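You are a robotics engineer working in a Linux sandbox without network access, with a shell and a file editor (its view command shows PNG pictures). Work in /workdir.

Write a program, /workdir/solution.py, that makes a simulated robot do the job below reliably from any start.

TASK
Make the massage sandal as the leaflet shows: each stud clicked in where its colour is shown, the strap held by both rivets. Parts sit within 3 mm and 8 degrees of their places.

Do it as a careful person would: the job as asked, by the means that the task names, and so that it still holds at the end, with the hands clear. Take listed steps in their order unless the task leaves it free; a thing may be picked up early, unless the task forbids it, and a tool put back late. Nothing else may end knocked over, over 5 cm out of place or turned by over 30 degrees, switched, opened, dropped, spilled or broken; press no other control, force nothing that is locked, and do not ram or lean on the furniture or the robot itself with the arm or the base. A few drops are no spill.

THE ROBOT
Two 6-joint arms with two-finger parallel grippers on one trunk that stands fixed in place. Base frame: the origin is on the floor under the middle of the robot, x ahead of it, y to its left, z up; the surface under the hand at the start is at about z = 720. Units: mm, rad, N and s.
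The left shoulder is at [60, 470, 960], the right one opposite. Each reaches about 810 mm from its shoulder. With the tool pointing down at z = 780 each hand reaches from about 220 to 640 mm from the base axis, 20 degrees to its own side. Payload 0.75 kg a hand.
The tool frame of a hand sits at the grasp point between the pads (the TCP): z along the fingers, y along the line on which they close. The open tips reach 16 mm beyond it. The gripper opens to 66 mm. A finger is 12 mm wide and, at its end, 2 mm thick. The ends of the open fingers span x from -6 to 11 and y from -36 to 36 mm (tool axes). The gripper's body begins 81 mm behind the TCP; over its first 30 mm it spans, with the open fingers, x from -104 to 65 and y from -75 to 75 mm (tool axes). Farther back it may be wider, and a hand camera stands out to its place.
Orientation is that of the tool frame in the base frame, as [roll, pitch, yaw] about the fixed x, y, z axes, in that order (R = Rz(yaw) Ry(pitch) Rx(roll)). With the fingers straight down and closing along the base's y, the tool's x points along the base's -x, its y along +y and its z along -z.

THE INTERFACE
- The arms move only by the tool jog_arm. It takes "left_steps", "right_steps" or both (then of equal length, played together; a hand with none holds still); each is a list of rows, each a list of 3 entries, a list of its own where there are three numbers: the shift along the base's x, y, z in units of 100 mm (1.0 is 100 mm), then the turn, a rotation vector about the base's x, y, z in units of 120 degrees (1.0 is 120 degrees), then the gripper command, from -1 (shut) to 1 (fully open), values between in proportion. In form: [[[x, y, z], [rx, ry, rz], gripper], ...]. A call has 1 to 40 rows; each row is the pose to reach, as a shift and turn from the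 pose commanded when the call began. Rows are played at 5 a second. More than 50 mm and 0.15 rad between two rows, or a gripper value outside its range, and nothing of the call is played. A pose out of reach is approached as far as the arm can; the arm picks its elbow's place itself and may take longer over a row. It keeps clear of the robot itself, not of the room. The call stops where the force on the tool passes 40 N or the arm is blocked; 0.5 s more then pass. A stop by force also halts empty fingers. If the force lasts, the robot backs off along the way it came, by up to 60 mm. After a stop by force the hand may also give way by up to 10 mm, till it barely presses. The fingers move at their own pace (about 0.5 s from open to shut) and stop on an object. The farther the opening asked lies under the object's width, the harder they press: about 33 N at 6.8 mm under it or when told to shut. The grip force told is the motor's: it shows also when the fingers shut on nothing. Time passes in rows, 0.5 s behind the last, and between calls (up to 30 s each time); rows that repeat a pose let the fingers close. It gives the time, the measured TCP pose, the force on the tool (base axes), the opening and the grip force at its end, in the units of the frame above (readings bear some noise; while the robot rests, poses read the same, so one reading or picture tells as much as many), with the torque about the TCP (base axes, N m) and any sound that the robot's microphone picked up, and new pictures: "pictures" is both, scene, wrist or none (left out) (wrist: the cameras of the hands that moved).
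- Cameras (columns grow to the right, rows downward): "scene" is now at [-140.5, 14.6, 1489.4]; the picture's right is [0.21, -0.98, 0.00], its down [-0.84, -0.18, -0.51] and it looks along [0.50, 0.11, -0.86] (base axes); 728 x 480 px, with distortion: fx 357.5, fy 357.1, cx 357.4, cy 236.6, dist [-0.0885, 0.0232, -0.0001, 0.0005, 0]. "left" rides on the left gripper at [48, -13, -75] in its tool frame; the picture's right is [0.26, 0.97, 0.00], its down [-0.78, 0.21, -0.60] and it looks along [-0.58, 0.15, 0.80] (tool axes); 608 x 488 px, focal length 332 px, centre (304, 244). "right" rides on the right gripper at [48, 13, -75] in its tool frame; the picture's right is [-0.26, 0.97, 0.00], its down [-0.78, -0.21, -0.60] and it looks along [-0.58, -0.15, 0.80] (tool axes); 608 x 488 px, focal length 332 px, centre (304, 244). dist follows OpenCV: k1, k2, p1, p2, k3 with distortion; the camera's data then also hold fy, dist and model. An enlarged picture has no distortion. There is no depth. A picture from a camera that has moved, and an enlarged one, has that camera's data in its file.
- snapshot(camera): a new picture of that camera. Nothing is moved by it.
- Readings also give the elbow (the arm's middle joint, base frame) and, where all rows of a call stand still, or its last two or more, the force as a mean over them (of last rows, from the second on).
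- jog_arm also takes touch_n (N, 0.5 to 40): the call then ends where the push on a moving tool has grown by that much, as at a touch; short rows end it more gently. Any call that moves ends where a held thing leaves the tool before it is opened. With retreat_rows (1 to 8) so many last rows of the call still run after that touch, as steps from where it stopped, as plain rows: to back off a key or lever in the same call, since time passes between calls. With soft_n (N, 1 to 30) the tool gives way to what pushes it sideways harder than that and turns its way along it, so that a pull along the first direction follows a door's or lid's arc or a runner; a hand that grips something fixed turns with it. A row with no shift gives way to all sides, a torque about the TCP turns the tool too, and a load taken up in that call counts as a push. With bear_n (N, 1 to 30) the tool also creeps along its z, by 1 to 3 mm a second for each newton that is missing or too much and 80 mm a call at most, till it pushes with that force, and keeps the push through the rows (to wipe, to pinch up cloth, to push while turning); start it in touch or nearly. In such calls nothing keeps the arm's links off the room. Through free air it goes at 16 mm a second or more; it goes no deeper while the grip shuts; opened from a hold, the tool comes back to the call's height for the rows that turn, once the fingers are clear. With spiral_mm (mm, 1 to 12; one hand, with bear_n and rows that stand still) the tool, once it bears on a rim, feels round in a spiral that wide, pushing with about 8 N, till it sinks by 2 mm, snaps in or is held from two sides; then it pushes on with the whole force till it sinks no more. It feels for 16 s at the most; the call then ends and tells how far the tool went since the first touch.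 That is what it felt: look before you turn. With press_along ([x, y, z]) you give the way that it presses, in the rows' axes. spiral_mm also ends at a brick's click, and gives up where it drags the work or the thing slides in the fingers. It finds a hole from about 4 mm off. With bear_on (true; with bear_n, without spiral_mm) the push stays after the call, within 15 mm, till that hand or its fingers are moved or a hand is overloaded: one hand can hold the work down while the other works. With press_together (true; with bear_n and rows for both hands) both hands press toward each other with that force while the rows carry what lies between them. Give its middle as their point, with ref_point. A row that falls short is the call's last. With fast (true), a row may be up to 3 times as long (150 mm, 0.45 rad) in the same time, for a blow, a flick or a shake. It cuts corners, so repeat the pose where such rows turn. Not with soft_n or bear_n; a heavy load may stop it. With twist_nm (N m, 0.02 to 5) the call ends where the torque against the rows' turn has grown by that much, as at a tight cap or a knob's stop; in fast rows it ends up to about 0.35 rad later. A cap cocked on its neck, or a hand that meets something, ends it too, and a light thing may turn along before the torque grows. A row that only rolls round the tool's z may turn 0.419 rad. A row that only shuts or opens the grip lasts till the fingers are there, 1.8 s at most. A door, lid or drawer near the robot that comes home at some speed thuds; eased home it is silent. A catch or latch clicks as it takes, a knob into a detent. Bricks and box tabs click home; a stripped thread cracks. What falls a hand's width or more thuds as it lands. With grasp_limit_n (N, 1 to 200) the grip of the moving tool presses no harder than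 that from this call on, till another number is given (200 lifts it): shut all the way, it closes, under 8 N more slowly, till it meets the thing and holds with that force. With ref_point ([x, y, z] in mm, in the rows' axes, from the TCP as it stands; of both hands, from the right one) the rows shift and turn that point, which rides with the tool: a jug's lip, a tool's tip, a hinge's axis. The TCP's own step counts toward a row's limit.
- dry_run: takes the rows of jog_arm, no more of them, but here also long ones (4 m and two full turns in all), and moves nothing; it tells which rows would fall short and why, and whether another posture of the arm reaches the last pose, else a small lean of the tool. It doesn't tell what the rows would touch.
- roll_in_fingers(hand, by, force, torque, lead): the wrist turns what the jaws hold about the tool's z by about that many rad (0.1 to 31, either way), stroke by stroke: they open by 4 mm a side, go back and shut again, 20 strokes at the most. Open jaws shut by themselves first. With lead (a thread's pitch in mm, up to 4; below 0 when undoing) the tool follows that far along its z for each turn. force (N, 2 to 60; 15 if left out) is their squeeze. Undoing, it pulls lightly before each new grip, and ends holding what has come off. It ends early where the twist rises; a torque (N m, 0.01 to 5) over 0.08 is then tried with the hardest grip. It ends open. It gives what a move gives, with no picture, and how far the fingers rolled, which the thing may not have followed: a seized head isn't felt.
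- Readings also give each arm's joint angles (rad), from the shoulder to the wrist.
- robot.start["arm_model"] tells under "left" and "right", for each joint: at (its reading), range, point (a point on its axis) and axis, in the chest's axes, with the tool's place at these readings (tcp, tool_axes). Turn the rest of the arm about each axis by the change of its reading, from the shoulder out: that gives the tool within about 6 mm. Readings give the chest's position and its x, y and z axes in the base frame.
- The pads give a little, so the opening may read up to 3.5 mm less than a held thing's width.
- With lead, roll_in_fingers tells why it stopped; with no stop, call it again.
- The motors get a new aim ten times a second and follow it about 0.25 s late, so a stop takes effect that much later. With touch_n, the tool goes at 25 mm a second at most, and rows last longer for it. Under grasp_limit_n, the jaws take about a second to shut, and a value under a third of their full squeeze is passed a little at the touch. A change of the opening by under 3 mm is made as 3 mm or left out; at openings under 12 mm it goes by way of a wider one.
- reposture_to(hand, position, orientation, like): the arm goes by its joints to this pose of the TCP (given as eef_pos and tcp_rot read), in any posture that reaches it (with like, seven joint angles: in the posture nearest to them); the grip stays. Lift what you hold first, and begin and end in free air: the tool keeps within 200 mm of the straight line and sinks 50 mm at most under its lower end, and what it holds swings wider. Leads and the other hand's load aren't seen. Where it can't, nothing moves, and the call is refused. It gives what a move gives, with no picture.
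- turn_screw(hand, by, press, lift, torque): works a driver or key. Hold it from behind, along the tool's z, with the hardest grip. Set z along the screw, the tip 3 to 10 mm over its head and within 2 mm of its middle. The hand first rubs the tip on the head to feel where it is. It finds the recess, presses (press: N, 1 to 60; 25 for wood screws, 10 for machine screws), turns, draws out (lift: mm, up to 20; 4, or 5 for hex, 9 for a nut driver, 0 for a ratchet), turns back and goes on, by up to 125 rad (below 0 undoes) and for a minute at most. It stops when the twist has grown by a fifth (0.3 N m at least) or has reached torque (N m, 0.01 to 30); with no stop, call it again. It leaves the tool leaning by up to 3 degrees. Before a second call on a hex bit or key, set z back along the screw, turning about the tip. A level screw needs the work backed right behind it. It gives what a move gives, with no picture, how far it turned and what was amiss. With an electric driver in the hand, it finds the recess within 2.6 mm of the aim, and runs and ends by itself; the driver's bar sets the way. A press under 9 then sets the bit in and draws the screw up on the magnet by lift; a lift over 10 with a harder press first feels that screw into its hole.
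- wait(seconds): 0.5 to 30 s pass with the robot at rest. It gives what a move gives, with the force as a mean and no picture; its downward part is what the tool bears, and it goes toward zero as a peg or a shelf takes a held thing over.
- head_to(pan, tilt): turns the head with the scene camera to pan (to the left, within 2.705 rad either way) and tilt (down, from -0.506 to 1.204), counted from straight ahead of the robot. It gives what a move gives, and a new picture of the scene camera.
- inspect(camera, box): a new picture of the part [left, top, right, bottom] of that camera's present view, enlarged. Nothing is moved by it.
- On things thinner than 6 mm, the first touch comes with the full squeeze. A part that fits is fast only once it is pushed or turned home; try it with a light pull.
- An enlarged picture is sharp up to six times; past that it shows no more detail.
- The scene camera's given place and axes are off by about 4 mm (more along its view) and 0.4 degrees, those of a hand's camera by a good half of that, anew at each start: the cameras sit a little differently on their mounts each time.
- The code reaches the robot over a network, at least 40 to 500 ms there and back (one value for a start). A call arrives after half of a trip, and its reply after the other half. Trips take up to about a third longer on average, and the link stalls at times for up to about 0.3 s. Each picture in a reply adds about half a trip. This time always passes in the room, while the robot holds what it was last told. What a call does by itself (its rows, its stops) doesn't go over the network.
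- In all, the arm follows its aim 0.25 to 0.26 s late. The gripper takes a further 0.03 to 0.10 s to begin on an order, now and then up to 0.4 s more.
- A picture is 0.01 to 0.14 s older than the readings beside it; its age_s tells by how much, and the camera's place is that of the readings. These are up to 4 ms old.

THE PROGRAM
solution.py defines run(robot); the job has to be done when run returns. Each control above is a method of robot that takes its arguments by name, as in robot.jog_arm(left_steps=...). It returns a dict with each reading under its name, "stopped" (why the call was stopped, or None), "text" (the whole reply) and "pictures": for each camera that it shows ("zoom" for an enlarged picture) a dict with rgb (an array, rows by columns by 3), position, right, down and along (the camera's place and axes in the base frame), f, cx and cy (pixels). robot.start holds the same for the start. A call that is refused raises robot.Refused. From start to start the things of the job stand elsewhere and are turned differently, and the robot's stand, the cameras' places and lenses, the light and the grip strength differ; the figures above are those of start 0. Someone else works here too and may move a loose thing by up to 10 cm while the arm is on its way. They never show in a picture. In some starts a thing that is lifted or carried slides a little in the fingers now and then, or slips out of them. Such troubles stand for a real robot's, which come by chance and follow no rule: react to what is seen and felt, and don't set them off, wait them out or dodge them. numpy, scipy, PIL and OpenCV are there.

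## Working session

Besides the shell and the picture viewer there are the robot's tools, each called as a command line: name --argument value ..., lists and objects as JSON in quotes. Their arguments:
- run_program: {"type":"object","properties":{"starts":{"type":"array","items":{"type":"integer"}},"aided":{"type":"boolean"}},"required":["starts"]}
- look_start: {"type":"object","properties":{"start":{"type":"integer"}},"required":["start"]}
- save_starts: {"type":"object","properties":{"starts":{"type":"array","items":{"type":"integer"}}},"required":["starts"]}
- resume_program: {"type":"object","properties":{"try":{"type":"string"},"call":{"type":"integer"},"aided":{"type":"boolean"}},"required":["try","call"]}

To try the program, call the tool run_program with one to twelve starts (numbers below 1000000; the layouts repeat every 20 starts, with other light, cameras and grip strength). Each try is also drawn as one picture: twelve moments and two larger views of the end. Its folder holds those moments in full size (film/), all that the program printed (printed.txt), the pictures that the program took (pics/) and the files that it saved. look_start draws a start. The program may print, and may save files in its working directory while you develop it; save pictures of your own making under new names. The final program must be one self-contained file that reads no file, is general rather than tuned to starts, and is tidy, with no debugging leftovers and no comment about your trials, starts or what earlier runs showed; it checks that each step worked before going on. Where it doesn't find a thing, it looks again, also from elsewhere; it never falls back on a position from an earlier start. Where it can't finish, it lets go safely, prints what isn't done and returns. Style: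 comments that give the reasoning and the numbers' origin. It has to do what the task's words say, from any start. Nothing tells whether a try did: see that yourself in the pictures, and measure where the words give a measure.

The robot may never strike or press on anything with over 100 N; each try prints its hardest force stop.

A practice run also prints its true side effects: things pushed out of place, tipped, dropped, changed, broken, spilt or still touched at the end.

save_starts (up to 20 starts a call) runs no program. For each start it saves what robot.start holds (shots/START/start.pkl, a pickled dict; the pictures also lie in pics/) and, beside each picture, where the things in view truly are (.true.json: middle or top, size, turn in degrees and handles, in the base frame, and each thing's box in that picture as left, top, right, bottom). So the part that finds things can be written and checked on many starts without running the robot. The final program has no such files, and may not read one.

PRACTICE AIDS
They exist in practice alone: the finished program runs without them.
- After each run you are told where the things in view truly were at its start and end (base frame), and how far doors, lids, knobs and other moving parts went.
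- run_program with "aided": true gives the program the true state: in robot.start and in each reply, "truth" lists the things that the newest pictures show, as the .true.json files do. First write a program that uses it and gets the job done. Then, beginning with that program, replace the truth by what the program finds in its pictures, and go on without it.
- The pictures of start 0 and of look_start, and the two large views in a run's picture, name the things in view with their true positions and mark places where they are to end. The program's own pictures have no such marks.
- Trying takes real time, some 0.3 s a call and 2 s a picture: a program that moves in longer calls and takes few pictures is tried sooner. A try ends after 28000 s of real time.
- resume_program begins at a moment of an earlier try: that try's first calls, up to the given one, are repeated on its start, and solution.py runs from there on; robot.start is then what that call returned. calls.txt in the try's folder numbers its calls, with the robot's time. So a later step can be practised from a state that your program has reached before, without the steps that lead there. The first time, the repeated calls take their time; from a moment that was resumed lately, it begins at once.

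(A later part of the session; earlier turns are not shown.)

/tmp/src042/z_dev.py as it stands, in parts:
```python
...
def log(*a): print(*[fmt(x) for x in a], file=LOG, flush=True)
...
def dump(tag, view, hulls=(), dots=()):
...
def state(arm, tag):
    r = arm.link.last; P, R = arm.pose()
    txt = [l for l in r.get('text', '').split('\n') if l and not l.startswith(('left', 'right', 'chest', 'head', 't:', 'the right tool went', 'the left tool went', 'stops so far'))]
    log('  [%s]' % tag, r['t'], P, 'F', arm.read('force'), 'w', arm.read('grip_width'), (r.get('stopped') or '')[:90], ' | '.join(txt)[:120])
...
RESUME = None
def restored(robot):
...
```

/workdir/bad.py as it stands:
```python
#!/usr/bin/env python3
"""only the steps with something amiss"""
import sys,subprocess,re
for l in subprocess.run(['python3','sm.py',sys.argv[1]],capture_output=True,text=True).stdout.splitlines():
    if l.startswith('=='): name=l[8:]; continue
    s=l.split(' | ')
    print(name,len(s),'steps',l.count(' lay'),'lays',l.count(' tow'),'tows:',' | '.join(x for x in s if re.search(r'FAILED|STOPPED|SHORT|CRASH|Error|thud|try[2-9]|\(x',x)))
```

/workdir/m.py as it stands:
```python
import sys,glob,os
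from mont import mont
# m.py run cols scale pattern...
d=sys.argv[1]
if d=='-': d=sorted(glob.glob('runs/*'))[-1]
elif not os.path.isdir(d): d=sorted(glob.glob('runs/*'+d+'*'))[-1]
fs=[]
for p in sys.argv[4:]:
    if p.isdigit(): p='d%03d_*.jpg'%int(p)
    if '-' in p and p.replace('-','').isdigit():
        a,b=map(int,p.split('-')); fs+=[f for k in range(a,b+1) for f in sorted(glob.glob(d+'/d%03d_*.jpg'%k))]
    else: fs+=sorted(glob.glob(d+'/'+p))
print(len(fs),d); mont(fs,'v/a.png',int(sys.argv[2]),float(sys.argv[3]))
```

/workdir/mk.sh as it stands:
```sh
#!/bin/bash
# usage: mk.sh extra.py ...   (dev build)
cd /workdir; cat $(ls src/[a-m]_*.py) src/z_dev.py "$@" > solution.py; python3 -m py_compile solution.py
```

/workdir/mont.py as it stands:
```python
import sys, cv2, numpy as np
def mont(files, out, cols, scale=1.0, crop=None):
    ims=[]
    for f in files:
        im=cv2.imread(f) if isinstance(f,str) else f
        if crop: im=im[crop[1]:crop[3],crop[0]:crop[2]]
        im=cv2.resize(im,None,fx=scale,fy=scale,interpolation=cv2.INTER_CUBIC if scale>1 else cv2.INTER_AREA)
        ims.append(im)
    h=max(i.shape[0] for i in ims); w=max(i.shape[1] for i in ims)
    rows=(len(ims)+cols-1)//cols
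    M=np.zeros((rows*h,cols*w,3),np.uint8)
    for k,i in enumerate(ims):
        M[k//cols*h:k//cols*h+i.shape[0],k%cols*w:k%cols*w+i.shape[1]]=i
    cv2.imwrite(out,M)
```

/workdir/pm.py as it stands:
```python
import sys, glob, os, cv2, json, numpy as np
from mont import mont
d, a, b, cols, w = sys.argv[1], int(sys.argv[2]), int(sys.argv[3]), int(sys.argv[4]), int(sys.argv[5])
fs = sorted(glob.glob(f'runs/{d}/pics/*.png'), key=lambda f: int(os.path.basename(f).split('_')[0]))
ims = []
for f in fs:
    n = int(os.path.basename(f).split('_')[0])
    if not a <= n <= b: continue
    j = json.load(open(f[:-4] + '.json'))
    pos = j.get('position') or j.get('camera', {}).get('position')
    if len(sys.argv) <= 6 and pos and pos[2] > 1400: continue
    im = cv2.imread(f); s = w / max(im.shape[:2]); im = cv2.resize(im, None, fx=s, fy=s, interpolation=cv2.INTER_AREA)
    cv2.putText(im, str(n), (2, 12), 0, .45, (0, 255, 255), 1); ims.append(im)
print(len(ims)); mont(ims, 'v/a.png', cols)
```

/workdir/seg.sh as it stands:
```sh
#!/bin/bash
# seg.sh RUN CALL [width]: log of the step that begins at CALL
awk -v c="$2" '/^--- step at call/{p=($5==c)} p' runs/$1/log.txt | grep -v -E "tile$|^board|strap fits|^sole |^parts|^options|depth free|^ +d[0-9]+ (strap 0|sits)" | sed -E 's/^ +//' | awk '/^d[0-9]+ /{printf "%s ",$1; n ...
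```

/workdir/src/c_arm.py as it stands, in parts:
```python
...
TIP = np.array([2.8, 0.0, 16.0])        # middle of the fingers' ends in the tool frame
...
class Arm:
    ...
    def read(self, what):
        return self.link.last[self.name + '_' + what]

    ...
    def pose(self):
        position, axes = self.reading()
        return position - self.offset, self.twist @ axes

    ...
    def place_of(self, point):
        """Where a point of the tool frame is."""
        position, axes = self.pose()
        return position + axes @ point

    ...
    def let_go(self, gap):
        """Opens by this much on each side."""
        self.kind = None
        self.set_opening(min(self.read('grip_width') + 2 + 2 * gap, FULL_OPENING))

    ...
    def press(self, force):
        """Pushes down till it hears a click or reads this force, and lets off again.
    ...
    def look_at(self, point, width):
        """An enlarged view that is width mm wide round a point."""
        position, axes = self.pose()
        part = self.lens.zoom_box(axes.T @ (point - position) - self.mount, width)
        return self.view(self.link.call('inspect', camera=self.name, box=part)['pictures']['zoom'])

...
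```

```bash
cd /workdir && ./seg.sh 043_start1005 721 170 | grep -v -E "^(board|sole|parts|    d[0-9]+ (tile|strap)|   strap fits|strap )" | head -60; cat src/e_plan.py | sed -n 1,215p
```

```text
--- step at call 721 t 1299.6 cpu 125.23
d281 strap [501.6, -591.6, 755.5] [3.9, -6.2, -123.5] ([522.0, -601.0, 753.0], -123.0, 0)
arrived right [0.5, 3.6, -0.1] [-0.22, -0.26, 0.46]
kinds [('yellow', 0.6), ('brass', 1.01)] yellow
d285 examine yellow 0.6 [493.4, -392.0, 736.5] [0.82, 0.13, -0.56] 730.0 seen-off [0.1, -3.2, -2.2] ([507.0, -397.0, 737.0], -20.0, 56)
arrived right [-1.33, -2.04, 1.82] [-0.22, 0.01, 0.17]
kinds [('yellow', 3.48), ('brass', 0.54)] brass
d286 examine brass 0.54 [349.7, -384.1, 736.0] [0.91, 0.41, -0.0] 730.0 seen-off [-2.5, -5.3, -2.8] ([363.0, -390.0, 736.0], -69.0, 90)
arrived right [1.04, 0.53, 0.02] [0.15, 0.11, -0.47]
kinds [('yellow', 3.56), ('brass', 0.55)] brass
d287 examine brass 0.55 [344.3, -316.3, 736.0] [0.94, 0.34, -0.0] 730.0 seen-off [-3.2, -4.9, -3.6] ([357.0, -322.0, 736.0], -74.0, 90)
hemmed set()
PICK right yellow [493.4, -392.0, 736.5] [0.82, 0.13, -0.56] tool [0.09, 0.15, -0.98] angle 32.82 width 18 24
arrived right [0.96, -1.17, -0.2] [-0.12, -0.04, 0.28]
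d288 part [0.46, -1.97, 0.66] [0.83, 0.14, -0.55] [79.0, 25.0] [79.0, 25.0]
miss [-0.77, -1.2, -1.11] [-0.6, 0.2, 1.6]
d289 part [-0.22, 0.49, -0.51] [0.83, 0.14, -0.55] [78.0, 26.0] [77.0, 26.0]
ease [0.2, -0.8, 4.0] [0.4, 12.2, -5.2, 3.6, -4.8, -3.1] [-9.9, -1.0, 12.5]
ease [0.9, -1.0, 7.2] [0.7, 19.8, -5.2, 6.2, -8.5, -5.4] [-18.4, -4.5, 24.6]
d290 part [0.07, -0.12, -0.35] [0.83, 0.14, -0.55] [77.0, 27.0] [77.0, 27.0]
grip miss [-0.9, -1.2, 7.5] True
d291 part [0.24, 0.23, 0.21] [0.83, 0.14, -0.55] [77.0, 27.0] [77.0, 27.0]
grip miss [-0.4, -0.8, 7.5] True
d292 part [-0.08, 0.0, 0.15] [0.83, 0.14, -0.55] [77.0, 27.0] [77.0, 27.0]
grip miss [-0.5, -0.8, 7.4] True
FAILED the fingers do not get round a yellow part


# ---------------------------------------------------------------- planning
HOVER = 45.0


class Ground:
    """What the hand must keep clear of: the chart of heights, grown sideways by margins."""

    MARGINS = (0, 2, 4, 8, 16)

    def __init__(self, heights, doubt):
        self.doubt, self.random = doubt, np.random.default_rng(doubt)
        self.charts = np.array([cv2.dilate(heights, cv2.getStructuringElement(cv2.MORPH_ELLIPSE, (m + 1, m + 1)))
                                for m in self.MARGINS])

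    def gap(self, points, margin=4):
        return points[..., 2] - self.charts[(margin, *Chart.index(points))]

    def tightness(self, arm, position, axes, opening):
        """0 if the hand has room to spare, 2 if it is tight, 6 if it may graze, else infinite.

        The tips may all but touch. Farther up, allowance is made for a hand that truly is
        2 or 3 mm lower and turned by 2 or 3 degrees."""
        points, far = hand_points(arm.side, round(opening))
        points, margin = position + points @ axes.T, (far > 20).astype(int) + (far > 60)
        for more, needed, tightness in ((0, 0.04 * far - 1, np.inf), (1, np.minimum(0.2 * far - 1.5, 2 + 0.035 * far), 6),
                                        (2, np.minimum(0.3 * far - 2, 3 + 0.055 * far), 2)):
            if np.any(self.gap(points, margin + more) < needed):
                return tightness
        return 0

    def cost(self, arm, position, axes, opening, tightest=2, force=5):
        """How awkward it is to come down to this pose, and to bear down there with this force."""
        slack = arm.slack(position, axes)
        if slack > 0:
            slack = min(slack, arm.slack(position + approach(axes) * HOVER, axes))
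        if slack > 0 and position[0] < 400:
            # To bear down, the soft shoulder's aim has to lead by about 0.004 rad a newton.
            slack *= not arm.meets_plinth(arm.joints_for(position, axes) + np.eye(6)[1] * 0.004 * force, 12)
        tightness = self.tightness(arm, position, axes, opening) if slack > 0 else np.inf
        if tightness > tightest:
            return np.inf
        # After failures chance has a say, so that the same way is not tried again and again.
        return 5 * max(0, 1 - slack / 0.35) ** 2 + tightness + min(self.doubt, 3) * self.random.random()

    def setting_cost(self, arm, seat, kind, azimuth, angle):
        """The same for pressing home a part that is held at this angle, and letting it go."""
        axes = lean(azimuth, angle)
        return self.cost(arm, seat - axes @ hold_point(angle), axes, 2 * SHAPES[kind].radius + 7, force=35)

    def hover(self, arm, position, axes, opening):
        """A place over this pose where the hand is safe before its camera has told where it truly is."""
        position = position + approach(axes) * HOVER
        return position + UP * max(0, 14 - self.gap(position + arm.bulk(opening) @ axes.T).min())


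def approach(axes):
    """The way to a place from which the hand comes down, for each mm of height.

    From straight above, the camera of a leaning hand would have the goal at its picture's edge."""
    way = UP - axes[:, 2]
    return way / way[2]


def hold_angle(axes, axis):
    """The angle from the fingers to the stem, above 0 toward the camera's side."""
    return np.arctan2(axes[:, 0] @ axis, axes[:, 2] @ axis)


def hold_point(angle):
    """Where in the tool frame the head's underside should be at this hold angle."""
    axis = np.array([np.sin(angle), 0, np.cos(angle)])
    if abs(angle) > 1.0:        # only to lay it down anew: the head's middle 3.5 mm within the pads
        return TIP - UP * 3.5 + axis * Shape.wall / 2
    # The pads cover the head's side, but end 2.8 mm short of its underside, so that
    # they are clear of the sole when the stud is home.
    share = np.clip(angle / 0.87, -1, 1)
    return TIP + [TIP_HALF * share, 0, 0] + axis * (2.8 + TIP_HALF * (1 - abs(share)) * abs(axis[0]))


def lowest_tip(position, axes):
    """The height of the fingertips' lower corner at this pose of the tool."""
    return position[2] + axes[2] @ TIP - TIP_HALF * abs(axes[2, 0])


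def held_to_set_in(arm):
    """Whether the hand holds its part by the head, with the stem free and about ahead."""
    return arm.load[1][2, 2] > 0.45 and abs(arm.load[1][1, 2]) < 0.12 and arm.width > 2 * PIN + 2


# How to grip a part: the tool's axes, the part's origin in the tool frame, the width
# between the pads when they hold it, and their opening before that.
Grasp = collections.namedtuple('Grasp', 'cost arm axes point width opening', defaults=(None,) * 5)


def cheapest(options, nothing=Grasp(np.inf)):
    """The option whose first entry, its cost, is least."""
    return min(options, key=lambda option: option[0], default=nothing)


# A hold on the strap: its pose in the tool frame, and its width between the pads.
Hold = collections.namedtuple('Hold', 'cost load width')


def arch_hold(side, tilt):
    """The jaws are on the two edges of the arch's top.

    Nearly upright, the hand's camera sees most of both seams, and the studs before and behind."""
    axes = ry(np.arctan(SLOPE)) @ lean(side * np.pi / 2, tilt)
    top = arch(np.mean(BAND), np.array([np.pi / 2]), 2)[0]
    return Hold(4 * abs(tilt - 0.12), ((3, 0, 1) - axes.T @ top, axes.T), np.ptp(BAND))


def foot_hold(v, end, side, tilt):
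    """The jaws are across one end of a foot. So a toppled strap can be swung up."""
    axes = lean(np.pi * (end * side > 0), tilt * side)
    return Hold(5, (TIP - UP * 8 - axes.T @ (24 + 27 * end, v, FOOT / 2), axes.T), 2 * FOOT_HALF)


def tool_for(pose, load):
    """The tool's pose at which a thing that is held like load has this pose."""
    axes = pose[1] @ load[1].T
    return pose[0] - axes @ load[0], axes


STRAP_HOLDS = [arch_hold(side, tilt) for side in (1, -1) for tilt in (-0.3, -0.1, 0.1, 0.3, 0.5)]
RESCUE_HOLDS = ([arch_hold(side, tilt) for side in (1, -1) for tilt in (-0.8, -0.55, 0.8)]
                + [foot_hold(*way) for way in itertools.product((39, -39), (1, -1), (1, -1), (0.65, 0.9, 1.15, 2.0, 2.3))])
AZIMUTHS = np.radians(np.arange(0, 360, 15))
# The hand's body touches the table beyond about -42 and 54 degrees. A stud that lies
# flat is thus picked at one end of this range and set in at the other.
TILTS = np.radians([-40, -30, -20, -10, 0, 10, 20, 30, 40, 50])
HOLD_RANGE = np.radians([-44, 56])


def hemmed_holes(world, arms):
    """The open holes where a hand with a stud that lay flat will lack room once the other studs are in."""
    ground = Ground(world.heights(['strap', *world.parts], STUDS), 0)
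    return {k for k in set(STUDS) - world.filled
            if all(ground.setting_cost(arm, world.on_sole(HOLES[k]), KINDS[k], azimuth, 0.94 * TILTS[-1]) > 3
                   for arm in arms for azimuth in AZIMUTHS)}


class Planner:
    """Chooses arms, grasps, holes and places by trying all and adding up their awkwardness."""

    def __init__(self, world, arms, without, doubt):
        self.world, self.arms = world, arms
        self.ground = Ground(world.heights(without), doubt)
        self.known = {}

    def feasible(self, centre, grasps, tightest=2, extra=0):
        """Those of these grasps that an arm can reach on a part at this place, each with its whole cost."""
        for grasp, arm in itertools.product(grasps, self.arms):
            if norm((centre - arm.shoulder)[:2]) < 760:
                position = centre - grasp.axes @ grasp.point
                cost = self.ground.cost(arm, position, grasp.axes, grasp.opening, tightest)
                if cost < np.inf:
                    cost += 4 * sum(norm(place - position) < 15 and norm(turn_vector(axes.T @ grasp.axes)) < 0.25
                                    for place, axes in self.world.missed)
                    yield grasp._replace(cost=grasp.cost + cost + extra, arm=arm)

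    def grasps(self, part, tilts=TILTS):
        """All ways to grip a part across its head with level jaws."""
        azimuths = AZIMUTHS if abs(part.axis[2]) > 0.95 else azimuth_of(part.axis) + np.array([0, np.pi])
        width, found = 2 * part.shape.radius, []
        for azimuth, tilt in itertools.product(azimuths, tilts):
            axes = lean(azimuth, tilt)
            point = hold_point(hold_angle(axes, part.axis))
            # On a small head that lies flat, the tips' lower corner meets the board first.
            point -= axes[2] * max(0, part.level - lowest_tip(part.centre - axes @ point, axes))
            found.append(Grasp(0.3 * abs(tilt), None, axes, point, width, width + 13))
        return self.feasible(part.centre, found)

    def cramped_grasps(self, part):
        """Ways to grip a part that lies close to something: by head or stem with the jaws
        rolled about it, askew, or from end to end. They open less, and serve only to lay it elsewhere."""
        shape, axis = part.shape, part.axis
        azimuths = AZIMUTHS if abs(axis[2]) > 0.95 else azimuth_of(axis) + np.array([0, np.pi])
        head, points = -axis * shape.wall / 2, np.concatenate(shape.at(np.zeros(3), axis))
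        holds = [(1 + 4 * abs(roll), turn(axis * roll) @ heading(azimuth + np.pi / 2), middle, width)
                 for azimuth in azimuths for roll in (0, 0.2, -0.2, 0.4, -0.4)[:1 if abs(axis[2]) > 0.95 else 5]
                 for middle, width in ((head, 2 * shape.radius), (axis * 0.75 * shape.stem, 2 * PIN))]
        # From end to end the pads touch its two outermost points, which may be 4 mm off their middle.
        for side, skew in itertools.product((1, -1), (0, 0.2, -0.2, 0.4, -0.4)) if abs(axis[2]) < 0.5 else ():
            jaws = side * rz(skew) @ axis
            along = points @ jaws
            middle = (points[along < along.min() + 0.1].mean(0) + points[along > along.max() - 0.1].mean(0)) / 2
            holds += [(2 + 3 * abs(skew) + 0.5 * abs(off), jaws, middle + np.cross(UP, jaws) * off, round(np.ptp(along)))
                      for off in (0, 2, -2, 4, -4)]
        if abs(axis[2]) < 0.7:
            holds += [(2.5 + 3 * abs(skew), jaws, head, round(np.ptp(shape.at(part.centre, axis)[0] @ jaws)))
                      for azimuth in azimuths for skew in (0.3, -0.3, 0.6, -0.6, 0.9, -0.9)
                      for jaws in [heading(azimuth + np.pi / 2 + skew)]]
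        found = []
        for (cost, jaws, middle, width), tilt, (depth, play) in itertools.product(holds, TILTS, ((3, 10), (2, 6))):
            axes = lean(azimuth_of(jaws) - np.pi / 2, tilt)
            axes = turn_onto(axes[:, 1], jaws) @ axes
            # The fingers widen by 20 degrees; on the stem they must lean away from the head by as much.
            if width > 2 * PIN or abs(hold_angle(axes, axis)) > 1.88:
                found.append(Grasp(cost + 0.3 * abs(tilt) + (10 - play) / 2, None, axes,
                                   TIP - UP * depth - axes.T @ middle, width, width + play))
        # From afar it may seem some mm nearer to its neighbour than it is.
        away = max(CIRCLE, key=lambda way: self.ground.gap(part.centre + way * 8 + CIRCLE * 14, 0).clip(max=0).sum())
        return [grasp for shift in (0, 1.5, 3, 5, 8)[:3 + self.ground.doubt]
                for grasp in self.feasible(part.centre + away * shift, found, 6, 2.5 * shift)]

    def setting(self, arm, kind, angle):
        """The best way to set in a stud that is held at this angle: cost, hole and azimuth."""
        key = arm.name, kind, round(angle, 2)
            world, best = self.world, (np.inf, None, None)
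            for k in world.open_holes(kind) if HOLD_RANGE[0] < angle < HOLD_RANGE[1] else ():
                seat = world.on_sole(world.seat(k))
```

```bash
cd /workdir && python3 m.py runs/043_start1005 4 0.55 285 288 289 290; cp v/a.png v/b.png; ./seg.sh 043_start1009 414 170 | grep -v -E "^(board|sole|parts|d[0-9]+ (tile|strap)|strap )" | head -20; ./seg.sh 043_start1019 891 170 | grep -v -E "^(board|sole|parts|d[0-9]+ (tile|strap)|strap )" | head -20
```

```text
4 runs/043_start1005
--- step at call 414 t 887.0 cpu 84.55
hemmed {1}
PICK left yellow [316.6, 133.3, 732.0] [0.0, 0.0, 1.0] tool [-0.38, -0.66, -0.64] angle -130.0 width 5.56 15.56
arrived left [0.13, 1.8, 1.05] [-0.48, 0.35, -0.02]
FAILED a yellow part is not where it was
--- step at call 891 t 1954.1 cpu 163.34
arrived right [-0.68, 1.66, 0.72] [0.13, -0.04, 0.21]
kinds [('yellow', 3.43), ('brass', 0.45)] brass
d319 examine brass 0.45 [318.7, -246.2, 736.0] [0.56, -0.83, -0.0] 730.0 seen-off [-8.9, 13.3, 0.0] ([315.0, -255.0, 736.0], 33.0, 90)
hemmed set()
PICK right brass [318.7, -246.2, 736.0] [0.56, -0.83, -0.0] tool [0.36, -0.53, -0.77] angle 50.0 width 12 25
arrived right [0.38, -1.53, -0.2] [-0.07, -0.08, -0.16]
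d320 d321 FAILED a brass part is not where it was
```

View /workdir/v/b.png

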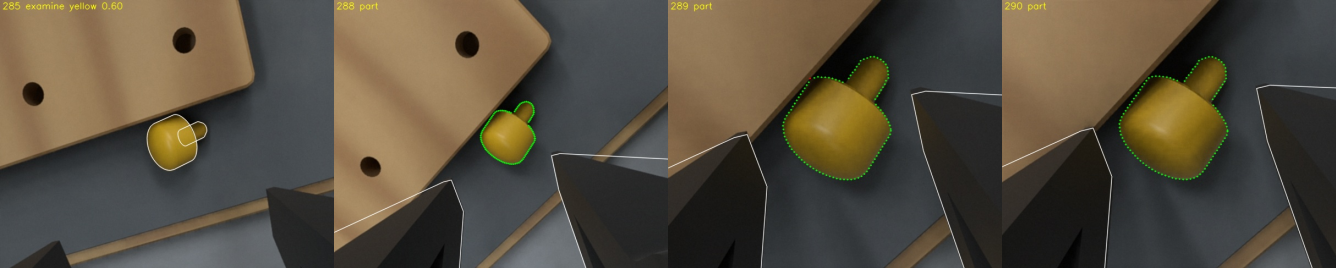

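```bash
cd /workdir && for d in runs/03*_start25 runs/03*_start45; do python3 bad.py ${d#runs/} | cut -c1-600; done; python3 sm.py 043_start1005 | tr '|' '\n' | sed -n '20,30p'; python3 sm.py 043_start1009 | tr '|' '\n' | sed -n '11,16p;24,42p' | cut -c1-150; python3 m.py runs/043_start1019 4 0.55 319 320 321 322; cp v/a.png v/b.png; grep -n -A12 "step at call 414" runs/043_start1009/log.txt | head -1;  grep -n "noblob" runs/043_start1009/log.txt | head; python3 pm.py 043_start1009 405 440 6 220
```

```text
035_start25 29 steps 10 lays 3 tows: @89 tow+++++ SHORT ["right hand out of reach, approached as far as the arm can: row tow+ | @148 r ye(461,-407,738) a50 SET8 try2 | @380 r bl(491,0,736) a50 SET9 try2 | @469 r ye(490,2,738) a50 SET6 try2 | @622 r ye(487,-129,738) a50 SET4 try2 | @687 FAILED no part that is still needed can be taken | (x2) | @707 r ye(516,-397,736) a-53 STOPPED stopped in row 1 (right hand): the force on the tool passed it FAILED the fingers missed a yellow part
037_start45 29 steps 9 lays 4 tows: @92 tow+++++ SHORT ["right hand out of reach, approached as far as the arm can: row tow+ | @840 r br(408,-241,736) a50 felt felt felt SET11 silent try2 | @966 r br(409,-241,736) a50 SET10 try2
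 @713 FAILED no part that is still needed can be taken 
 @721 r ye(493,-392,736) a32 w18 FAILED the fingers do not get round a yellow part 
 @749 r ye(492,-394,736) a8 w18 FAILED the fingers do not get round a yellow part 
 @786 r ye(493,-394,736) a-54 FAILED the fingers do not get round a yellow part 
 @813 r ye(496,-389,736) a1 w18 FAILED the fingers do not get round a yellow part 
 @849 r ye(495,-389,736) a-31 w18 FAILED the fingers do not get round a yellow part 
 @875 r ye(494,-391,736) a8 w18 lay 
 @920 r ye(428,-253,738) a-100 lay 
 @948 r ye(373,-205,738) a50 SET4 silent 
 @996 PRESSED 4 True False ([347.0, -9.0, 756.0], 61.0, 0) 
 @1020 strap r 
 @347 r ye(557,-351,738) a-100 w18 lay 
 @374 r ye(395,-255,738) a50 SET6 
 @414 l ye(316,133,732) a-130 w5.56 FAILED a yellow part is not where it was 
 (x2) 
 @440 l re(525,160,745) a50 SET7 
 @483 l bl(461,60,736) a80 lay 
 @792 strap l lay 
 @818 strap r 
 @856 r br(372,-313,736) a50 felt SET11 silent 
 @899 FAILED a brass part does not stand in its hole 
 @915 r br(357,-372,736) a-110 lay 
 @943 r br(367,-341,736) a50 FAILED the brass part has swung in the fingers 
 @999 lay 
 @1013 tow+++ 
 @1045 tow 
 @1073 r br(403,-254,736) a50 felt FAILED the brass part has swung in the fingers 
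 @1169 lay HEARD ['heard: thud'] STOPPED stopped in row 12 (right hand): the held thing left the tool;  FAILED it slipped out of the right hand 
 @1180 r br(548,-503,726) a-90 lay STOPPED stopped in row 9 (right hand): the held thing left the tool; t FAILED it slipped out of the right hand 
 @1213 tow+++++++ 
 @1251 r br(461,-442,726) a90 lay 
 @1283 r br(463,-230,736) a50 FAILED it is not where it was 
 @1296 r br(521,-246,736) a50 SET11 try2 
 @1373 l br(370,1,760) a100 w23 lay 
 @1407 l br(368,147,736) a50 felt SET10 try1 
 @1464 END []
4 runs/043_start1019
636:--- step at call 414 t 887.0 cpu 84.55
7
```

View /workdir/v/b.png

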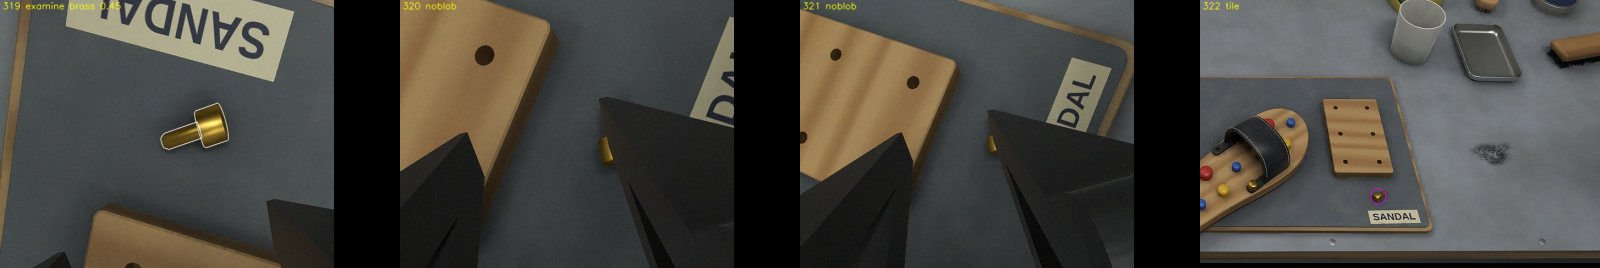

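View /workdir/v/a.png

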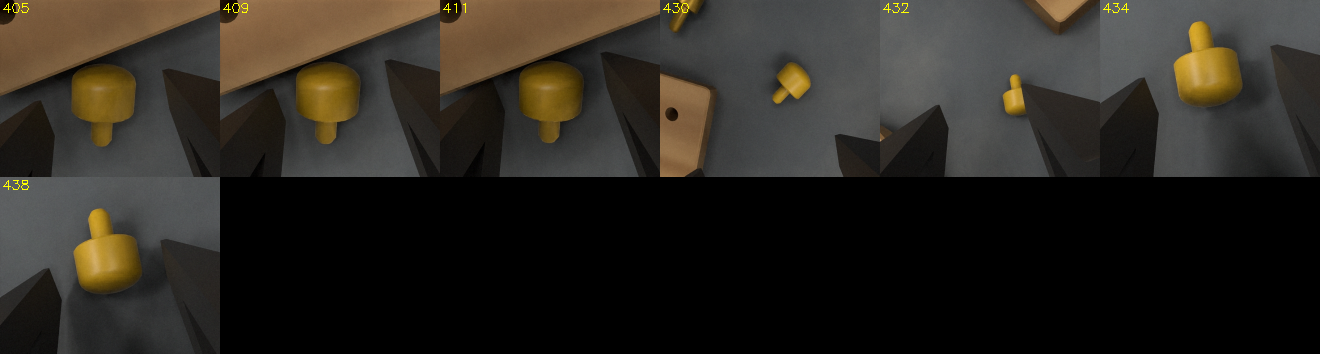

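```bash
cd /workdir && ./seg.sh 043_start1009 856 150 | grep -v -E "^(board|parts|d[0-9]+ (tile|strap)|strap |miss|arrived|squeeze)" | sed -n '/^USE/,$p' | head -50; ./seg.sh 043_start1009 943 150 | grep -v -E "^(board|parts|d[0-9]+ (tile|strap)|strap |miss|arrived|squeeze|ease)" | sed -n '/^USE/,$p' | head -50
```

```text
USE brass 46.9 6.08 11 5.5
spots 9 [3, 4, 7, 5]
d319 sole [-6.2, -0.8, -12.9] [-0.8, 3.9, 1.3] 280 256.0
d320 held [9.9, -0.0, 16.8] 46.27 -0.04 [46.0, 42.0] [39.0, 42.0] 1
d321 sole [-2.33, -2.3, 1.17] [0.48, -0.31, -0.88] 561 463.0
d322 tip [2.0, 1.8, 9.7] [0.01, -0.01, -1.0] hole [28.0] [0.32, 0.54, 0.09]
ease [-0.44, -1.71, -0.45] [-0.1, 9.1, 0.0, -1.7, -8.3, 7.0] [-1.1, -2.1, 1.2]
d323 held [9.7, -0.1, 16.8] 46.87 -0.04 [47.0, 42.0] [37.0, 42.0] 1
d324 sole [-0.37, -0.65, 0.34] [0.04, -0.05, -0.06] 468 413.0
d325 tip [-0.4, -1.7, 3.3] [-0.01, 0.0, -1.0] hole [28.0] [0.3, 0.58, 0.11]
ease [0.1, 0.29, -1.61] [0.2, 1.1, 0.0, -0.4, -9.0, 6.2] [1.3, 1.9, 1.0]
ease [0.49, -0.0, 1.9] [-0.0, 4.6, 0.0, -0.4, -2.8, 2.5] [-0.2, -1.9, 0.9]
[stroke 0.1 [ 0.5 -0. ]] 1930.5 [341.0, -58.3, 789.6] F [-0.2, -1.9, 0.9] w 10.8  
[bear 3.1] 1932.9 [340.7, -57.8, 786.6] F [-4.4, -7.1, 5.7] w 10.8  
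STOPPED stopped in row 5 (right hand): it sank and bears again, or is held from two sides; the commanded pose is now the measured one
[felt 8.1 [ 4.5 -4.8]] 1945.0 [344.7, -62.9, 781.5] F [-2.1, -5.5, 1.3] w 10.8 stopped in row 5 (right hand): it sank and bears again, or is held from
[press 7] 1947.3 [344.8, -62.7, 781.3] F [-0.5, -0.9, 7.7] w 10.8  
[press 14] 1949.5 [345.4, -62.9, 780.9] F [-0.5, -1.1, 18.0] w 10.8  
[press 21] 1951.8 [345.2, -62.9, 775.4] F [-0.6, -3.4, 24.2] w 10.8  
[press 23] 1953.3 [345.2, -62.9, 775.3] F [0.4, 0.2, 25.0] w 10.8  
[let off] 1955.7 [344.3, -63.3, 775.7] F [1.6, 8.1, 0.4] w 10.8  
SET brass 11 False attempt 0 ([350.0, -69.0, 763.0], 100.0, 46)
USE brass 48.97 6.38 11 5.5
spots 7 [6, 7, 5]
d350 sole [-7.6, -1.3, -11.4] [-0.5, 4.3, 1.1] 257 228.0
d351 held [10.2, 0.3, 18.0] 49.54 0.0 [46.0, 44.0] [42.0, 39.0] 1
d352 sole [-1.25, -1.72, 0.36] [0.33, -0.35, -0.6] 588 472.0
d353 tip [2.2, 1.5, 12.8] [-0.04, -0.02, -1.0] hole [10.0] [-1.15, -0.48, -0.03]
d354 held [10.7, 0.1, 18.0] 48.52 0.01 [48.0, 43.0] [45.0, 41.0] 1
d355 sole [0.61, -0.04, -0.1] [-0.17, 0.04, -0.11] 513 411.0
d356 tip [-1.3, -1.6, 5.1] [0.02, -0.01, -1.0] hole [9.0] [-0.61, -0.56, 0.08]
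[stroke -3.5 [0.2 1.5]] 2144.4 [338.9, -56.9, 794.4] F [-7.1, -4.9, 13.6] w 10.8  
[bear -2.6] 2146.8 [337.5, -57.1, 793.5] F [0.0, 5.2, 2.8] w 10.8  
d357 held [10.3, -0.0, 18.0] 49.99 -0.06 [35.0, 43.0] [31.0, 39.0] 2
d358 sole [0.81, -0.26, -0.14] [0.03, -0.26, -0.05] 494 397.0
d359 tip [-3.0, 0.9, 3.1] [-0.04, -0.03, -1.0] hole [7.0] [0.25, 0.45, -0.07]
SLIDE brass 7.72 off 3.11 -3.09
d360 held [10.4, -0.2, 18.0] 49.85 -0.05 [28.0, 44.0] [20.0, 42.0] 5
d361 sole [-0.14, -0.01, -0.07] [-0.09, 0.03, 0.01] 545 472.0
d362 tip [-0.8, 1.4, 16.2] [-0.0, 0.01, -1.0] hole [15.0] [0.29, -0.14, 0.1]
d363 held [10.0, -0.3, 18.2] 51.78 -0.04 [49.0, 44.0] [38.0, 37.0] 5
d364 sole [-0.2, -0.53, -0.12] [0.0, -0.1, -0.01] 484 428.0
d365 tip [-1.04, 2.03, 1.77] [-0.01, 0.04, -1.0] hole [11.0] [0.16, -0.1, 0.13]
[stroke -0.9 [-0.2  0.9]] 2162.8 [338.0, -57.8, 791.3] F [-2.7, 3.6, 8.1] w 10.8  
[bear -0.7] 2165.3 [337.8, -57.7, 791.1] F [-1.5, 4.4, 6.0] w 10.8  
d366 held [10.5, -0.0, 17.8] 74.08 0.03 [48.0, 48.0] [45.0, 46.0] 4
FAILED the brass part has swung in the fingers
```

```bash
cd /workdir && python3 - <<'EOF'
import glob,re
import numpy as np
rows=[]
for f in sorted(glob.glob('runs/03[3-9]*/log.txt')+glob.glob('runs/04*/log.txt')):
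    felt=None; bear=None
    for l in open(f):
        if l.startswith('--- step'): felt=None
        m=re.search(r'\[stroke',l)
        if m: felt=None
        m=re.search(r'\[bear (-?[\d.]+)\]',l)
        if m: bear=float(m[1])
        m=re.search(r'\[felt (-?[\d.]+) \[ *(-?[\d.]+) +(-?[\d.]+) *\]\]',l)
        if m: felt=(float(m[1]),round(float(np.hypot(float(m[2]),float(m[3]))),1))
        m=re.match(r'SET (\w+) (\d+) (\w+) attempt (\d) \(\[.*, ([\d.]+)\], .*, (\d+)\)',l)
        if m and (felt or int(m[6])>8): rows.append((f[5:-8],m[1][:2],m[3][0],bear,felt,m[5],m[6]))
print(len(rows))
print('good', sorted((r[4][1],r[4][0],r[1]) for r in rows if int(r[6])<=8))
for r in rows:
    if int(r[6])>8: print(r)
EOF
python3 m.py runs/043_start1009 4 0.6 322 325 353 356 359 365 366 330
```

```text
145
good [(0.2, 7.8, 'bl'), (0.2, 8.6, 're'), (0.3, 6.6, 're'), (0.3, 7.8, 'bl'), (0.3, 7.8, 're'), (0.3, 12.3, 'br'), (0.3, 15.4, 'br'), (0.4, 7.2, 'ye'), (0.4, 7.5, 'bl'), (0.4, 8.1, 'bl'), (0.4, 11.3, 'br'), (0.5, 6.9, 'bl'), (0.5, 7.5, 'bl'), (0.5, 8.3, 'ye'), (0.5, 8.7, 'ye'), (0.5, 10.5, 'br'), (0.5, 11.6, 'br'), (0.6, 7.0, 're'), (0.6, 7.8, 're'), (0.6, 7.9, 'bl'), (0.6, 9.0, 're'), (0.6, 9.7, 'bl'), (0.6, 10.9, 'br'), (0.6, 12.8, 'br'), (0.7, 6.7, 're'), (0.7, 7.1, 'ye'), (0.7, 8.0, 'ye'), (0.7, 8.6, 're'), (0.7, 8.8, 'ye'), (0.7, 8.8, 'ye'), (0.7, 11.1, 'br'), (0.7, 12.0, 'br'), (0.7, 14.0, 'br'), (0.8, 7.4, 'ye'), (0.8, 7.5, 're'), (0.8, 8.5, 're'), (0.8, 8.7, 'ye'), (0.8, 9.1, 'ye'), (0.8, 12.0, 'br'), (0.9, 7.6, 'bl'), (0.9, 8.9, 'ye'), (0.9, 8.9, 'ye'), (0.9, 9.8, 're'), (0.9, 11.5, 'br'), (1.0, 7.5, 're'), (1.0, 7.8, 'ye'), (1.0, 8.2, 're'), (1.0, 8.3, 'ye'), (1.0, 11.9, 'br'), (1.0, 12.4, 'br'), (1.1, 6.7, 'ye'), (1.1, 7.0, 'ye'), (1.1, 7.4, 're'), (1.1, 7.5, 'bl'),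 (1.1, 9.1, 'bl'), (1.1, 9.3, 're'), (1.1, 11.2, 'br'), (1.2, 7.4, 'ye'), (1.2, 7.8, 'ye'), (1.2, 8.7, 're'), (1.2, 9.2, 're'), (1.2, 10.6, 'bl'), (1.2, 11.0, 'br'), (1.2, 11.9, 'br'), (1.3, 7.3, 'bl'), (1.3, 11.8, 'br'), (1.3, 11.9, 'br'), (1.3, 12.7, 'br'), (1.4, 8.1, 're'), (1.4, 8.7, 're'), (1.4, 8.9, 'ye'), (1.4, 11.5, 'br'), (1.4, 14.8, 'br'), (1.5, 6.7, 'bl'), (1.5, 7.2, 'ye'), (1.6, 7.1, 'bl'), (1.6, 8.0, 'bl'), (1.6, 8.2, 'bl'), (1.6, 8.9, 'ye'), (1.6, 12.0, 'br'), (1.6, 13.9, 'br'), (1.7, 6.8, 'ye'), (1.7, 6.9, 'bl'), (1.7, 7.2, 'bl'), (1.7, 7.9, 'bl'), (1.7, 7.9, 'bl'), (1.7, 8.0, 'bl'), (1.7, 8.7, 're'), (1.7, 12.5, 'br'), (1.8, 6.3, 're'), (1.8, 7.5, 're'), (1.8, 12.2, 'br'), (1.9, 6.6, 'ye'), (1.9, 7.5, 'ye'), (1.9, 9.2, 'bl'), (1.9, 12.3, 'br'), (2.0, 7.2, 'bl'), (2.0, 7.2, 're'), (2.0, 8.3, 're'), (2.1, 6.6, 'bl'), (2.2, 6.5, 'ye'), (2.2, 11.1, 'br'), (2.2, 12.1, 'br'), (2.2, 15.6, 'br'), (2.3, 8.0, 'ye'), (2.3, 12.0, 'bl'), (2.3, 14.0, 'br'), (2.4, 7.6, 'ye'), (2.4, 8.2, 'ye'), (2.4, 8.3, 're'), (2.4, 12.5, 'br'), (2.5, 7.2, 'bl'), (2.5, 8.9, 'ye'), (2.5, 9.2, 'ye'), (2.6, 10.9, 'br'), (2.7, 8.3, 'ye'), (2.8, 8.6, 're'), (2.9, 8.5, 'ye'), (2.9, 9.0, 'ye'), (3.1, 8.7, 'bl'), (3.3, 9.5, 'bl'), (4.1, 11.3, 'br'), (4.2, 13.4, 'br'), (4.4, 10.9, 'br'), (4.5, 7.7, 'ye'), (4.6, 9.5, 're'), (4.6, 14.3, 'br'), (4.8, 9.2, 'ye'), (4.9, 12.0, 'br'), (5.5, 9.7, 'bl'), (6.5, 6.4, 'bl'), (6.5, 7.7, 'bl'), (6.5, 12.6, 'br'), (6.5, 12.8, 'br'), (6.6, 11.9, 'br'), (7.4, 7.6, 're'), (8.1, 8.3, 'ye'), (8.1, 8.8, 'ye'), (8.4, 8.2, 'bl'), (12.6, 11.4, 'br')]
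('033_start22', 'bl', 'F', 6.1, None, '759.0', '76')
('035_start29', 'br', 'F', 4.5, (11.8, 6.7), '736.0', '90')
('037_start43', 'ye', 'F', 3.5, (10.1, 1.8), '761.0', '81')
('039_start47', 'br', 'F', 3.9, (17.8, 4.7), '764.0', '90')
('043_start1009', 'br', 'F', 3.1, (8.1, 6.6), '763.0', '46')
8 runs/043_start1009
```

View /workdir/v/a.png

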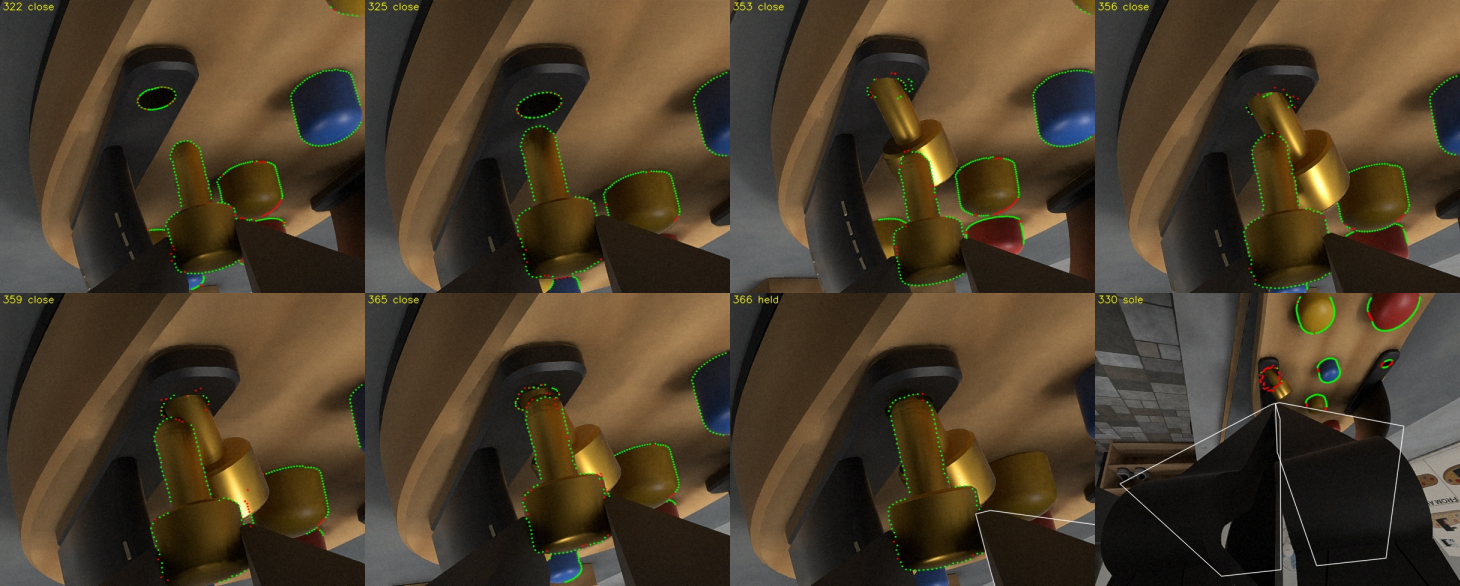

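```bash
cd /workdir && cat > feels.py <<'EOF'
import glob,re,sys,collections
import numpy as np
rows=[]
for f in sorted(sum((glob.glob(f'runs/{p}*/log.txt') for p in sys.argv[1:]),[])):
    cur=None
    def close(res):
        global cur
        if cur: cur['res']=res; rows.append(cur)
        cur=None
    for l in open(f):
        m=re.match(r'USE (\w+) (-?[\d.]+)',l)
        if m: kind,ang=m[1],float(m[2])
        if '[stroke' in l and '[stroke [' not in l: close('retry'); cur=dict(run=f[5:-8],kind=kind,ang=ang,felt=None,bear=0)
        m=re.search(r'\[bear (-?[\d.]+)\].* F (\[.*?\])',l)
        if m and cur: cur['bear']=float(m[1]); cur['F']=eval(m[2])
        m=re.search(r'\[felt (-?[\d.]+) \[ *(-?[\d.]+) +(-?[\d.]+) *\]\]',l)
        if m and cur: cur['felt']=(float(m[1]),round(float(np.hypot(float(m[2]),float(m[3]))),1))
        m=re.match(r'SET (\w+) (\d+) (\w+) attempt (\d) \(\[.*, ([\d.]+)\], .*, (\d+)\)',l)
        if m: close('TOPPLED' if int(m[6])>8 else 'ok')
        elif l.startswith('SET'): close('ok')
        if l.startswith('FAILED'): close('swung' if 'swung' in l else 'slip' if 'slipped' in l else 'fail')
for name,sel in (('brass',lambda r:r['kind']=='brass'),('stud',lambda r:r['kind']!='brass')):
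    for lo,hi in ((-9,1.2),(1.2,2.5),(2.5,4),(4,5.4),(5.4,7.86),(7.86,30)):
        R=[r for r in rows if sel(r) and lo<=r['bear']<hi]
        print(name,lo,hi,len(R),'felt',dict(collections.Counter(r['res'] for r in R if r['felt'])),'not',dict(collections.Counter(r['res'] for r in R if not r['felt'])))
for r in rows:
    if r['res'] in ('swung','slip','TOPPLED'): print(*r.values())
EOF
python3 feels.py 035 036 037 039 043
```

```text
brass -9 1.2 46 felt {'retry': 5, 'ok': 3, 'swung': 1} not {'retry': 33, 'swung': 4}
brass 1.2 2.5 5 felt {'swung': 1, 'ok': 1} not {'retry': 3}
brass 2.5 4 10 felt {'swung': 2, 'TOPPLED': 2, 'ok': 6} not {}
brass 4 5.4 18 felt {'ok': 16, 'TOPPLED': 1, 'retry': 1} not {}
brass 5.4 7.86 3 felt {'ok': 3} not {}
brass 7.86 30 64 felt {'ok': 7, 'retry': 1, 'swung': 1} not {'ok': 55}
stud -9 1.2 159 felt {'ok': 40, 'retry': 1} not {'retry': 118}
stud 1.2 2.5 64 felt {'ok': 35, 'retry': 1} not {'retry': 27, 'fail': 1}
stud 2.5 4 10 felt {'ok': 9, 'TOPPLED': 1} not {}
stud 4 5.4 3 felt {'ok': 3} not {}
stud 5.4 7.86 144 felt {} not {'ok': 144}
stud 7.86 30 255 felt {} not {'ok': 255}
035_start29 brass -23.37 (11.8, 6.7) 4.5 [-2.7, -5.7, 3.8] TOPPLED
036_start27 brass -28.47 None -0.6 [-2.3, -6.3, 6.1] swung
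036_start27 brass -19.15 (8.0, 5.1) 2.1 [-1.9, -4.4, 5.9] swung
037_start43 yellow -40.6 (10.1, 1.8) 3.5 [-1.2, -2.6, 5.5] TOPPLED
037_start49 brass 46.65 (8.8, 1.3) 3.8 [-2.9, 3.2, 6.3] swung
037_start49 brass 56.7 None -0.4 [-0.9, 1.3, 4.9] swung
039_start43 brass 47.14 (10.0, 4.4) 3.5 [-3.2, -6.4, 5.5] swung
039_start47 brass -40.14 (17.8, 4.7) 3.9 [-2.9, -3.8, 6.2] TOPPLED
039_start56 brass 56.45 (10.1, 10.5) 9.5 [-5.5, -5.9, 7.6] swung
043_start1009 brass 46.9 (8.1, 6.6) 3.1 [-4.4, -7.1, 5.7] TOPPLED
043_start1009 brass 48.97 None -0.7 [-1.5, 4.4, 6.0] swung
043_start1009 brass 48.29 (3.4, 0.7) 0.0 [-2.0, -2.3, 5.2] swung
043_start1012 brass 25.12 None -2.4 [-2.4, -5.2, 4.5] swung
```

```bash
cd /workdir && cat rs.sh; for r in "043_start1009 3.1" "039_start47 3.9" "039_start43 3.5" "037_start49 3.8" "035_start29 4.5"; do set -- $r; l=$(grep -n "\[bear $2\]" runs/$1/log.txt | tail -1); n=${l%%:*}; t=$(echo $l | awk '{print $4}'); echo "== $1 $(grep " $t s" runs/$1/calls.txt)"; sed -n "$((n-6)),$((n+2))p" runs/$1/log.txt | grep -v -E "STOPPED| d[0-9]" | cut -c1-130; done
```

```text
#!/bin/bash
# usage: rs.sh run call steps [extra.py]  -> dev build that resumes from that checkpoint
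cd /workdir; d=$(ls -d runs/*$1* | tail -1)
echo "RESUME = '$(base64 -w0 $d/ck$2.pkl)'
MOST_STEPS = $3" > exp/_r.py; ./mk.sh exp/_r.py $4; echo $d
== 043_start1009 891 1932.9 s jog_arm
    sole [-0.37, -0.65, 0.34] [0.04, -0.05, -0.06] 468 413.0
    tip [-0.4, -1.7, 3.3] [-0.01, 0.0, -1.0] hole [28.0] [0.3, 0.58, 0.11]
      ease [0.1, 0.29, -1.61] [0.2, 1.1, 0.0, -0.4, -9.0, 6.2] [1.3, 1.9, 1.0]
      ease [0.49, -0.0, 1.9] [-0.0, 4.6, 0.0, -0.4, -2.8, 2.5] [-0.2, -1.9, 0.9]
  [stroke 0.1 [ 0.5 -0. ]] 1930.5 [341.0, -58.3, 789.6] F [-0.2, -1.9, 0.9] w 10.8  
  [bear 3.1] 1932.9 [340.7, -57.8, 786.6] F [-4.4, -7.1, 5.7] w 10.8  
  [felt 8.1 [ 4.5 -4.8]] 1945.0 [344.7, -62.9, 781.5] F [-2.1, -5.5, 1.3] w 10.8 stopped in row 5 (right hand): it sank and bears 
== 039_start47 969 1764.1 s jog_arm
    tip [1.3, 1.3, 4.7] [0.01, 0.0, -1.0] hole [5.0] [-0.16, 0.03, -0.0]
      ease [-1.1, -0.79, -0.95] [0.1, 6.3, -0.0, 0.6, 3.0, -1.0] [-3.6, -6.5, 1.1]
      ease [-0.47, -0.09, -1.14] [-0.2, 0.7, -4.6, -1.4, -0.8, 0.2] [-3.4, -3.9, 0.9]
      ease [-0.18, -0.05, 0.68] [-0.18, 0.0, -2.16, -1.36, 1.32, -0.56] [-5.4, -8.9, 1.1]
      ease [0.34, 0.48, -0.47] [-0.0, 7.9, -3.0, 0.2, -4.4, 2.3] [0.5, 0.8, 0.6]
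  [stroke 2.5 [0.3 0.5]] 1761.9 [412.3, -142.9, 785.9] F [0.5, 0.8, 0.6] w 10.8  
  [bear 3.9] 1764.1 [412.9, -142.2, 784.5] F [-2.9, -3.8, 6.2] w 10.8  
  [felt 17.8 [2.3 4.1]] 1772.9 [413.7, -139.7, 770.7] F [3.9, 6.9, 2.0] w 10.8 stopped in row 5 (right hand): it sank and bears ag
== 039_start43 902 1628.4 s jog_arm
    tip [-0.1, -1.3, 4.6] [-0.01, -0.0, -1.0] hole [28.0] [-0.33, 0.12, 0.09]
      ease [-0.37, -0.53, 0.15] [0.3, 3.1, 0.0, 1.6, -9.8, 3.2] [-0.8, -2.5, 0.8]
      ease [-0.45, -0.73, -0.53] [-0.07, 2.32, -2.67, -0.46, -0.79, 0.49] [-3.0, -4.3, 1.6]
      ease [0.41, -0.84, -0.03] [-0.07, 0.93, -2.92, -0.46, 0.07, 0.06] [-0.8, -1.1, 0.8]
      ease [-0.59, 0.46, 0.27] [0.4, 7.3, -4.2, 2.5, -3.7, 0.4] [-3.0, -7.0, 3.0]
  [stroke 1.7 [-0.6  0.5]] 1626.2 [301.8, -129.9, 788.2] F [-3.0, -7.0, 3.0] w 10.9  
  [bear 3.5] 1628.4 [302.0, -129.7, 786.4] F [-3.2, -6.4, 5.5] w 10.9  
  [felt 10.0 [ 1.6 -4.1]] 1636.6 [303.8, -134.4, 779.9] F [1.1, 1.0, 4.4] w 10.9 stopped in row 5 (right hand): it sank and bears 
== 037_start49 903 1797.8 s jog_arm
    sole [0.87, 0.86, 0.03] [0.28, -0.1, -0.05] 403 337.0
    tip [0.5, -0.9, 4.4] [0.01, -0.02, -1.0] hole [28.0] [-0.65, 0.24, 0.09]
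      ease [-0.27, -0.21, -0.7] [-0.1, 3.2, 2.0, 1.0, -1.3, -2.7] [0.8, -1.1, 1.0]
      ease [-0.32, 0.64, -1.11] [0.1, 6.4, 0.0, 5.8, -4.7, -9.6] [-2.2, 3.2, 1.5]
  [stroke 3.1 [-0.3  0.6]] 1795.5 [336.1, -42.9, 787.3] F [-2.2, 3.2, 1.5] w 10.7  
  [bear 3.8] 1797.8 [335.9, -44.2, 786.6] F [-2.9, 3.2, 6.3] w 10.7  
  [felt 8.8 [ 0.6 -1.1]] 1801.2 [336.8, -44.1, 781.5] F [-1.9, 1.6, 5.5] w 11.0 stopped in row 5 (left hand): it sank and bears ag
== 035_start29 1069 2379.1 s jog_arm
    tip [-3.0, -0.1, 5.4] [-0.13, 0.1, -0.99] hole [0.0] [0.0, 0.0, 0.0]
      ease [0.72, 0.38, -0.53] [-1.2, 9.3, -7.0, -7.6, -8.0, 1.3] [-4.2, -6.2, 0.8]
      ease [1.3, -3.4, -2.8] [0.2, 0.1, -0.0, 1.1, 3.1, -0.6] [-1.7, -5.2, 1.3]
      ease [-0.92, 1.52, -0.55] [1.6, 0.0, -10.0, 9.3, 3.0, -0.4] [3.0, 5.4, 0.6]
      ease [-0.09, 0.74, 0.96] [-0.8, 4.7, -0.0, -5.1, -1.1, 0.0] [-1.4, -2.5, 0.3]
  [stroke 1.0 [-0.1  0.7]] 2376.5 [425.9, -30.5, 791.9] F [-1.4, -2.5, 0.3] w 10.9  
  [bear 4.5] 2379.1 [429.0, -33.5, 788.4] F [-2.7, -5.7, 3.8] w 10.9  
  [felt 11.8 [ 6.4 -1.9]] 2382.9 [431.9, -33.3, 781.1] F [5.8, 8.9, 4.9] w 10.9 stopped in row 5 (right hand): it sank and bears a
```

```bash
cd /workdir && cat > exp/lug.py <<'EOF'
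def run(robot):
    import base64
    _, last, clicks, j, arms = pickle.loads(base64.b64decode(RESUME))
    job = restored(robot)
    arm = min(job.arms, key=lambda a: a.pose()[0][2])
    arm.opening, arm.kind, arm.width = 0, 'brass', arm.read('grip_width')
    def pic(tag):
        state(arm, tag); dump(tag, arm.look_at(arm.place_of(TIP + (4, 0, 6)), 50))
    pic('start')
    for f in (10, 14, 26):
        arm.press(f); pic('pressed')
    arm.let_go(3); pic('open')
EOF
./rs.sh 043_start1009 856 1 exp/lug.py
```

```text
runs/043_start1009
```

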